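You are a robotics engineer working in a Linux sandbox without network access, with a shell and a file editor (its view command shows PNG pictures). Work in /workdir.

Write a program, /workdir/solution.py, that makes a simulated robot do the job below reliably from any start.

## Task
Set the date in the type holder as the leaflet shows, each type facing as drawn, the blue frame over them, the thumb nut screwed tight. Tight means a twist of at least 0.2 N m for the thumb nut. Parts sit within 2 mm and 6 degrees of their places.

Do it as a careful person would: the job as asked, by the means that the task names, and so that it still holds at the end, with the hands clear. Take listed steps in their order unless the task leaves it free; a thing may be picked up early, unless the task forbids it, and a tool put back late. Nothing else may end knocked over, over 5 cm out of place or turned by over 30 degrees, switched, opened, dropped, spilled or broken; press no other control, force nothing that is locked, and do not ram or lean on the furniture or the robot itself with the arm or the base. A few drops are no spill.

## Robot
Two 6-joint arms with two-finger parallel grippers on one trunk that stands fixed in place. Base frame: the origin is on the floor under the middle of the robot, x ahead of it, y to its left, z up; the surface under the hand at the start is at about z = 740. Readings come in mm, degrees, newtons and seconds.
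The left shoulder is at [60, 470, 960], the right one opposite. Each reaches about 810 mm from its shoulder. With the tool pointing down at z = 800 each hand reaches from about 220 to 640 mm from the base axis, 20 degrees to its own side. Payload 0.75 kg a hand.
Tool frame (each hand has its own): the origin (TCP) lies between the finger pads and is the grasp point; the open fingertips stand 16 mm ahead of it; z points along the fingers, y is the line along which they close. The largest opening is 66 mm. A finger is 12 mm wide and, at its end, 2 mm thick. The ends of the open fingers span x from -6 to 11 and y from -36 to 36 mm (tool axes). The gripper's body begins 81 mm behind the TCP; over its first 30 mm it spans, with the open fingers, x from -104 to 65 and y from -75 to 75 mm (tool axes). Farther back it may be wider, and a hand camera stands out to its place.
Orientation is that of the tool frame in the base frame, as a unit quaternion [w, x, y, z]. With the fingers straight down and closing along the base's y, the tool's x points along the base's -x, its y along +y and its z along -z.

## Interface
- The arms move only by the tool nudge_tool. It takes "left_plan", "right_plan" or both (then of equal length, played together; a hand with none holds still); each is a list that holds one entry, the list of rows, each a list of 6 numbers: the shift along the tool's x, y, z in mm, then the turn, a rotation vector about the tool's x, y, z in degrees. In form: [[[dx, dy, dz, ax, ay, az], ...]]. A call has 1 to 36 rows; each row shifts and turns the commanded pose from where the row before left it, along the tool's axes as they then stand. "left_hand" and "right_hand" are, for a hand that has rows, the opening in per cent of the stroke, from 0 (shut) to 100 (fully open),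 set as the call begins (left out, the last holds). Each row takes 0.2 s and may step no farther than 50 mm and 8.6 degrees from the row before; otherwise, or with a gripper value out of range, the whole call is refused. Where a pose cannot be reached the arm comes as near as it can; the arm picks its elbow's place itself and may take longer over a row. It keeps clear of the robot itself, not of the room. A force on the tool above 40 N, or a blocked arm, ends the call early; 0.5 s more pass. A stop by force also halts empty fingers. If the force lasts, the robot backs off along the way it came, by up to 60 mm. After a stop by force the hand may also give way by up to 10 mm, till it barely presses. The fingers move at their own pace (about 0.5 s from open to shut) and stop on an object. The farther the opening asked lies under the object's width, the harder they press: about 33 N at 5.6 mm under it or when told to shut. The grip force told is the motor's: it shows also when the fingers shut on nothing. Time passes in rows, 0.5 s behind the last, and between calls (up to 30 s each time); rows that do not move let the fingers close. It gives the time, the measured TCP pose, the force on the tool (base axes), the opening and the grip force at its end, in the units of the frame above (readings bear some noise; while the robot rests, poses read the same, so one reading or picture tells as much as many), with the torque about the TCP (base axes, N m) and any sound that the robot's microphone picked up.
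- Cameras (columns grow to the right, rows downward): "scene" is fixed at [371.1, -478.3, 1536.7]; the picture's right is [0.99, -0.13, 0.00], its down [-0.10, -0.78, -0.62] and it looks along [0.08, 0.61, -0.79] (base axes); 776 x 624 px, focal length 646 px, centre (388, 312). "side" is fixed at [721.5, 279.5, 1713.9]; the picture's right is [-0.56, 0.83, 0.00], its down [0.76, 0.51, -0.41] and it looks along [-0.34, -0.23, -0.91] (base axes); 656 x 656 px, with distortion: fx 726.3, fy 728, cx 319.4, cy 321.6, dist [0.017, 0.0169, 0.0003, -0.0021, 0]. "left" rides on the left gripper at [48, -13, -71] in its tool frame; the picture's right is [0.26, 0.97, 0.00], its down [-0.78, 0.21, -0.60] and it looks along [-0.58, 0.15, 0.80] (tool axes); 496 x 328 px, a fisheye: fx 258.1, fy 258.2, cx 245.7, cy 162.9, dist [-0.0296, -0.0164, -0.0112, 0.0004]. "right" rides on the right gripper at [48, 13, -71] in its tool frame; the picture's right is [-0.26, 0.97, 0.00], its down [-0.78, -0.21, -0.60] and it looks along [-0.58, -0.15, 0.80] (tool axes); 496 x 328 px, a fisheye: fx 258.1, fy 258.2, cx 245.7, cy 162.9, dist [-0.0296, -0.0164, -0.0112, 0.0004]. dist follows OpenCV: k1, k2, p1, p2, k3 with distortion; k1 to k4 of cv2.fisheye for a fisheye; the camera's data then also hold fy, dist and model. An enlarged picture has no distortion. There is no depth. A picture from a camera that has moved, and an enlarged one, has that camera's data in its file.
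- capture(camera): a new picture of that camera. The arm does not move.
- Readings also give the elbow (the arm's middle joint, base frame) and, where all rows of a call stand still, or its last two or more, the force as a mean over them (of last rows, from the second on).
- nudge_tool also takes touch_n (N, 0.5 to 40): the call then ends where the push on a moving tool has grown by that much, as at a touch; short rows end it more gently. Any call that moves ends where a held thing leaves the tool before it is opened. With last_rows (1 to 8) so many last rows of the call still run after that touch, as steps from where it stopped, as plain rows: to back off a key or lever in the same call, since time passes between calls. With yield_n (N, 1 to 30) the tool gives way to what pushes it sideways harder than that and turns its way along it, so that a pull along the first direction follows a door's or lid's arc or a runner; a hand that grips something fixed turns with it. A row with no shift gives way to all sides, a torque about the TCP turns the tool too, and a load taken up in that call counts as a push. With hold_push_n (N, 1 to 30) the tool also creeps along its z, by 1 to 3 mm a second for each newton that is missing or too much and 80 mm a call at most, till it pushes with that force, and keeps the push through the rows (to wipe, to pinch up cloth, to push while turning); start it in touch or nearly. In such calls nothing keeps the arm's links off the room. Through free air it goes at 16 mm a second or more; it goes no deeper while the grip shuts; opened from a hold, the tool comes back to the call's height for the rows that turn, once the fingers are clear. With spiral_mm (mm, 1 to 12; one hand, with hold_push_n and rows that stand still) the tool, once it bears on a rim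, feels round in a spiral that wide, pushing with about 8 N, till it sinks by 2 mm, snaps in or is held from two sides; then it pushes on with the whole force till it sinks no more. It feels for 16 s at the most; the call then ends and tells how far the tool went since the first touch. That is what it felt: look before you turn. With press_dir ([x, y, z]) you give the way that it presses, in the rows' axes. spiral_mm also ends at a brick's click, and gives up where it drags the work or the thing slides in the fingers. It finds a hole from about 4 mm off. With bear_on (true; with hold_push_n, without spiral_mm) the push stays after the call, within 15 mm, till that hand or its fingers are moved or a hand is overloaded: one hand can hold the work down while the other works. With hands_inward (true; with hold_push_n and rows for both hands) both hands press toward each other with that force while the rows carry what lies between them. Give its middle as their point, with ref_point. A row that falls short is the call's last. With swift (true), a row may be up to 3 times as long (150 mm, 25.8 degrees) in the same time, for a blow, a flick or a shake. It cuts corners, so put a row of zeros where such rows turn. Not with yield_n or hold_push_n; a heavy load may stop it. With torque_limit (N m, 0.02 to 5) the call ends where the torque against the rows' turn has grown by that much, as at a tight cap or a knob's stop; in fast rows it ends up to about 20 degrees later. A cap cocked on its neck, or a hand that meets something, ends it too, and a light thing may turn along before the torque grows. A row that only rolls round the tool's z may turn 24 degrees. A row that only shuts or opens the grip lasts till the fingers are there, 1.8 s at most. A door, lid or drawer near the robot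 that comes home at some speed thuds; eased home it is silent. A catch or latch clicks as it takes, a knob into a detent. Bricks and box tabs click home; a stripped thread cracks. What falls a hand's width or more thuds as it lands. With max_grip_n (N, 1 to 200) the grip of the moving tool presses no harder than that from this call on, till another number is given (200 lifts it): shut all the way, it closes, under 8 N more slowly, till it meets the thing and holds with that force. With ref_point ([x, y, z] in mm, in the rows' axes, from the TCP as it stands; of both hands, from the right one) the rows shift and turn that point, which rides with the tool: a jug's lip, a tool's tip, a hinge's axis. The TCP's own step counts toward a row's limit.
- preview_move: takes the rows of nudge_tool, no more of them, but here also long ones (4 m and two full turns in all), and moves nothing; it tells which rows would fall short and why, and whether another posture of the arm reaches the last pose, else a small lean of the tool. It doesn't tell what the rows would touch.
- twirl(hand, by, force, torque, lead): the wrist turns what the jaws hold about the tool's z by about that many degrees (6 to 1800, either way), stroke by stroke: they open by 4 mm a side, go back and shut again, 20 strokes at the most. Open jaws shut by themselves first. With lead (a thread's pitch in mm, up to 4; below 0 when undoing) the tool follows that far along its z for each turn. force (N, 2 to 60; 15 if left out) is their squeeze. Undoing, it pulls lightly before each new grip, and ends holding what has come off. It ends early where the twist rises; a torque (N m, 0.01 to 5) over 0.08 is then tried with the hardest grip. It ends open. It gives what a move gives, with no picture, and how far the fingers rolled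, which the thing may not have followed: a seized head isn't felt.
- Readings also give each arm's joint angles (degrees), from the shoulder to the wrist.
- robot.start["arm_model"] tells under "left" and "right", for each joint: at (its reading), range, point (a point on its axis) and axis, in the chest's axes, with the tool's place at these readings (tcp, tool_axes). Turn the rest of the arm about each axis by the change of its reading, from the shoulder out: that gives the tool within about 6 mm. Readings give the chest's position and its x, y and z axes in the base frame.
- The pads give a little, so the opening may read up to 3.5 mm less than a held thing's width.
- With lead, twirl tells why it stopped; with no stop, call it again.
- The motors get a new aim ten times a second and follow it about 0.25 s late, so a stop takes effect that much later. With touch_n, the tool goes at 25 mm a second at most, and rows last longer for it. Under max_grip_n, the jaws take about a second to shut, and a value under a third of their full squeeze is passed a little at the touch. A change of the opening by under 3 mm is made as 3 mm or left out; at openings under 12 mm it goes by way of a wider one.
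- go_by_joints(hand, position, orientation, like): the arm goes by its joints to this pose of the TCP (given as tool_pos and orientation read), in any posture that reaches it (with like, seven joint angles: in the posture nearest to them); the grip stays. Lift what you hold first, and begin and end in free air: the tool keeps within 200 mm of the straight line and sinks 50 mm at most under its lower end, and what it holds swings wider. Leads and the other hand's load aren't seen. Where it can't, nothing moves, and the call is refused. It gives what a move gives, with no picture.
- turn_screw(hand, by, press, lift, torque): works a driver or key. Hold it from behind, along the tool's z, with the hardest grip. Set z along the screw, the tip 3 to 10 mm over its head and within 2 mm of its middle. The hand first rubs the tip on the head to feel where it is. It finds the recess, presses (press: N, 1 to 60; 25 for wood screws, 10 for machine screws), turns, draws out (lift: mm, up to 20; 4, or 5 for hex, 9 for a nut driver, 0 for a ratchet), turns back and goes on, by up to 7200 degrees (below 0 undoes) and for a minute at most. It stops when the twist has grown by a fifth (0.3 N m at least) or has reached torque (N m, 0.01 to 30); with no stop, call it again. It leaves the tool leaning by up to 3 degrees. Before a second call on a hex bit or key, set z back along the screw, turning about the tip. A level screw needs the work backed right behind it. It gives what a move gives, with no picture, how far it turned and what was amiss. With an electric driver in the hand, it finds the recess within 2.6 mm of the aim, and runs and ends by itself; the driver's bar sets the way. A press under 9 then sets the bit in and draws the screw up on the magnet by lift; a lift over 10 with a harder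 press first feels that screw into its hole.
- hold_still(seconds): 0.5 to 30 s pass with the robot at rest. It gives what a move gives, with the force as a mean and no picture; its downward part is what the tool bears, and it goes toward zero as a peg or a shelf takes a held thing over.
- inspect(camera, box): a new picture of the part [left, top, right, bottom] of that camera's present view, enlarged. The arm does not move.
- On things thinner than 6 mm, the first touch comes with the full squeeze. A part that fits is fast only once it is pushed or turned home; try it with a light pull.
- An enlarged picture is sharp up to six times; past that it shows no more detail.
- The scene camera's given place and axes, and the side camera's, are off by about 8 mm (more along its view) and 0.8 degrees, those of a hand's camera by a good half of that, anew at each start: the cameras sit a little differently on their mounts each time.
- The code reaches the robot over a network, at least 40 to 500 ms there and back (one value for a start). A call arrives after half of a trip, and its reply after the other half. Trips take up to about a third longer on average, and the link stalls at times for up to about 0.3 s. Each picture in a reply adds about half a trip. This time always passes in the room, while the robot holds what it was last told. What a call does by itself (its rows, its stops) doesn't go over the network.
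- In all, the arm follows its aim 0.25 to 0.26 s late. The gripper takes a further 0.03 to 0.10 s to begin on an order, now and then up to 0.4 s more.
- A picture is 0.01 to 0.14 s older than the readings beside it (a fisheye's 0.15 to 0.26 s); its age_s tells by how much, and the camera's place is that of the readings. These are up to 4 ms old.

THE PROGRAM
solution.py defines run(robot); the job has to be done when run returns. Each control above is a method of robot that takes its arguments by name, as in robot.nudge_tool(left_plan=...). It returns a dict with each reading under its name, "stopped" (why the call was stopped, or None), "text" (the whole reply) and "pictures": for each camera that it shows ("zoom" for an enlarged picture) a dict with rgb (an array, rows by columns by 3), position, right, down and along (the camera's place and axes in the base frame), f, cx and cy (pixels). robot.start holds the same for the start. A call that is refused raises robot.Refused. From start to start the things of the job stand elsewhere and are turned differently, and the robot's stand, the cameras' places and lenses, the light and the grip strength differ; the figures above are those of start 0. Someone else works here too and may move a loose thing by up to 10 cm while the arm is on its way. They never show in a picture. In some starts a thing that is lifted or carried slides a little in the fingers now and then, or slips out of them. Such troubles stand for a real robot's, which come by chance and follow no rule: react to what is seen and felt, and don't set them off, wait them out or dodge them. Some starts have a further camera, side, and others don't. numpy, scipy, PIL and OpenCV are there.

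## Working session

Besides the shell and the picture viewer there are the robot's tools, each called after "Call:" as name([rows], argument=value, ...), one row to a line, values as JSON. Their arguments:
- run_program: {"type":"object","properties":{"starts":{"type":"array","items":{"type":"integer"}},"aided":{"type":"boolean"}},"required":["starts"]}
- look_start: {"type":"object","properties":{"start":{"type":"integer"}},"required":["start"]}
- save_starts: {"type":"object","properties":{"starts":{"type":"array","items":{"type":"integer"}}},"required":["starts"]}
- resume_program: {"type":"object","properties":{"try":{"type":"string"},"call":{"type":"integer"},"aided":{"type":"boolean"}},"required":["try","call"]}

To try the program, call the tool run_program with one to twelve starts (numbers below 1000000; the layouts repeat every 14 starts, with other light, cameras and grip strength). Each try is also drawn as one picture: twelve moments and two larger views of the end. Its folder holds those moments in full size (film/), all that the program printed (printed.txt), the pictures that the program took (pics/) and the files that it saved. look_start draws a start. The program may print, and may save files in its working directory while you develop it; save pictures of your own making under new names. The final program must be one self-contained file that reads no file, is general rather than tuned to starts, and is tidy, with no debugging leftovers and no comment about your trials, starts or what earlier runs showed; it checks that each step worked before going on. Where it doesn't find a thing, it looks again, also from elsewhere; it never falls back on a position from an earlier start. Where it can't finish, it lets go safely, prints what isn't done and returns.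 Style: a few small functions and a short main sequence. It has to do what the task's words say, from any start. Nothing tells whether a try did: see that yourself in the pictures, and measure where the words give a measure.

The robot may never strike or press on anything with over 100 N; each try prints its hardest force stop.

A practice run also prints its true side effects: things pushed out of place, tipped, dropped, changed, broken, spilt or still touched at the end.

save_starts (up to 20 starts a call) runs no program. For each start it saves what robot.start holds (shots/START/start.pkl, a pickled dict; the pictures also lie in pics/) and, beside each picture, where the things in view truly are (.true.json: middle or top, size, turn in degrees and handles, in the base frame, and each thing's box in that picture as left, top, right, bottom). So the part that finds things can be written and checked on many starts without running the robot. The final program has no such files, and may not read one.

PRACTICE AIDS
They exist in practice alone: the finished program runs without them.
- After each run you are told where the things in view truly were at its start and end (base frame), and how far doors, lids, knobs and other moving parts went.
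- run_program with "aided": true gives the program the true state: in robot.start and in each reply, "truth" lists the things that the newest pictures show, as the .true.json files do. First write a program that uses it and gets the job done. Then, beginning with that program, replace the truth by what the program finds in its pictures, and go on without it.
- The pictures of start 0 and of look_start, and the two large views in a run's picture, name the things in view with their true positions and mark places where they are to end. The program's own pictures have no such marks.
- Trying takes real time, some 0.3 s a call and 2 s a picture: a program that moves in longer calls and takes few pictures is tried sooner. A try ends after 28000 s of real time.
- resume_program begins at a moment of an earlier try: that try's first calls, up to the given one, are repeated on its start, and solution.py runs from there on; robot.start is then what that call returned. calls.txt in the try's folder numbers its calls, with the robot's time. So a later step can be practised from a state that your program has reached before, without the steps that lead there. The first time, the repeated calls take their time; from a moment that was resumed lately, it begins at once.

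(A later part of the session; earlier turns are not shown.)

View /workdir/v/ends2.png

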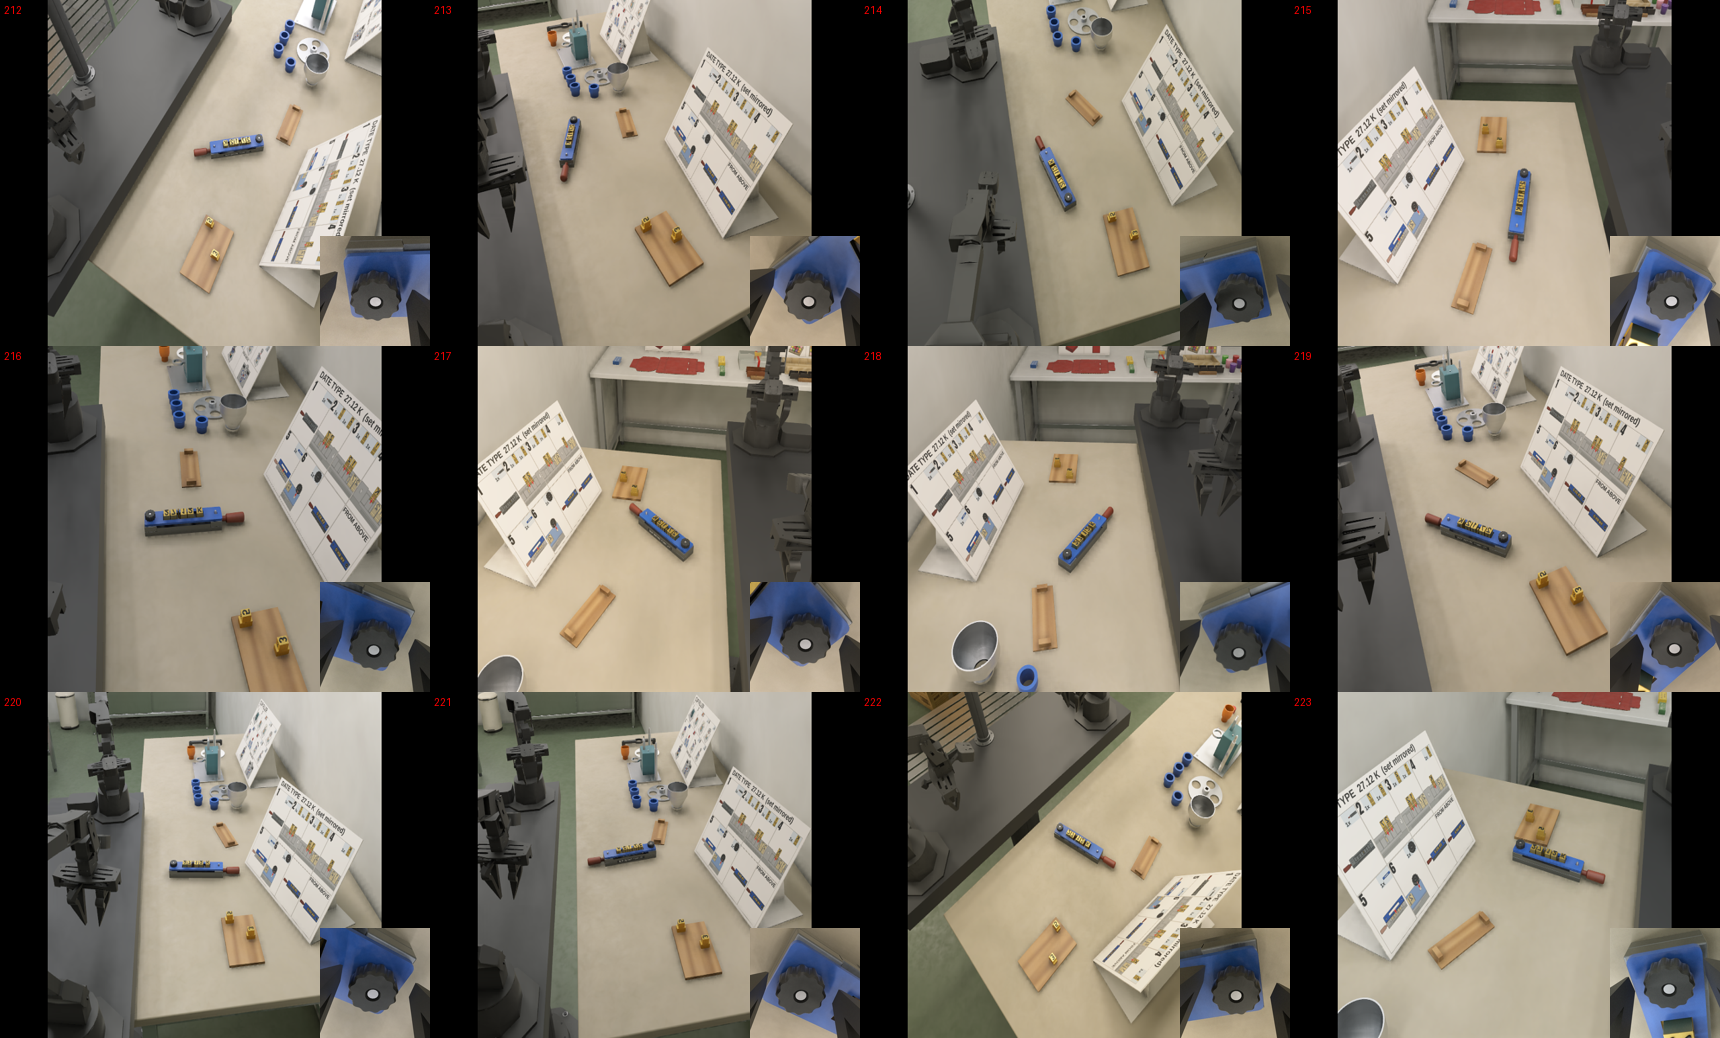

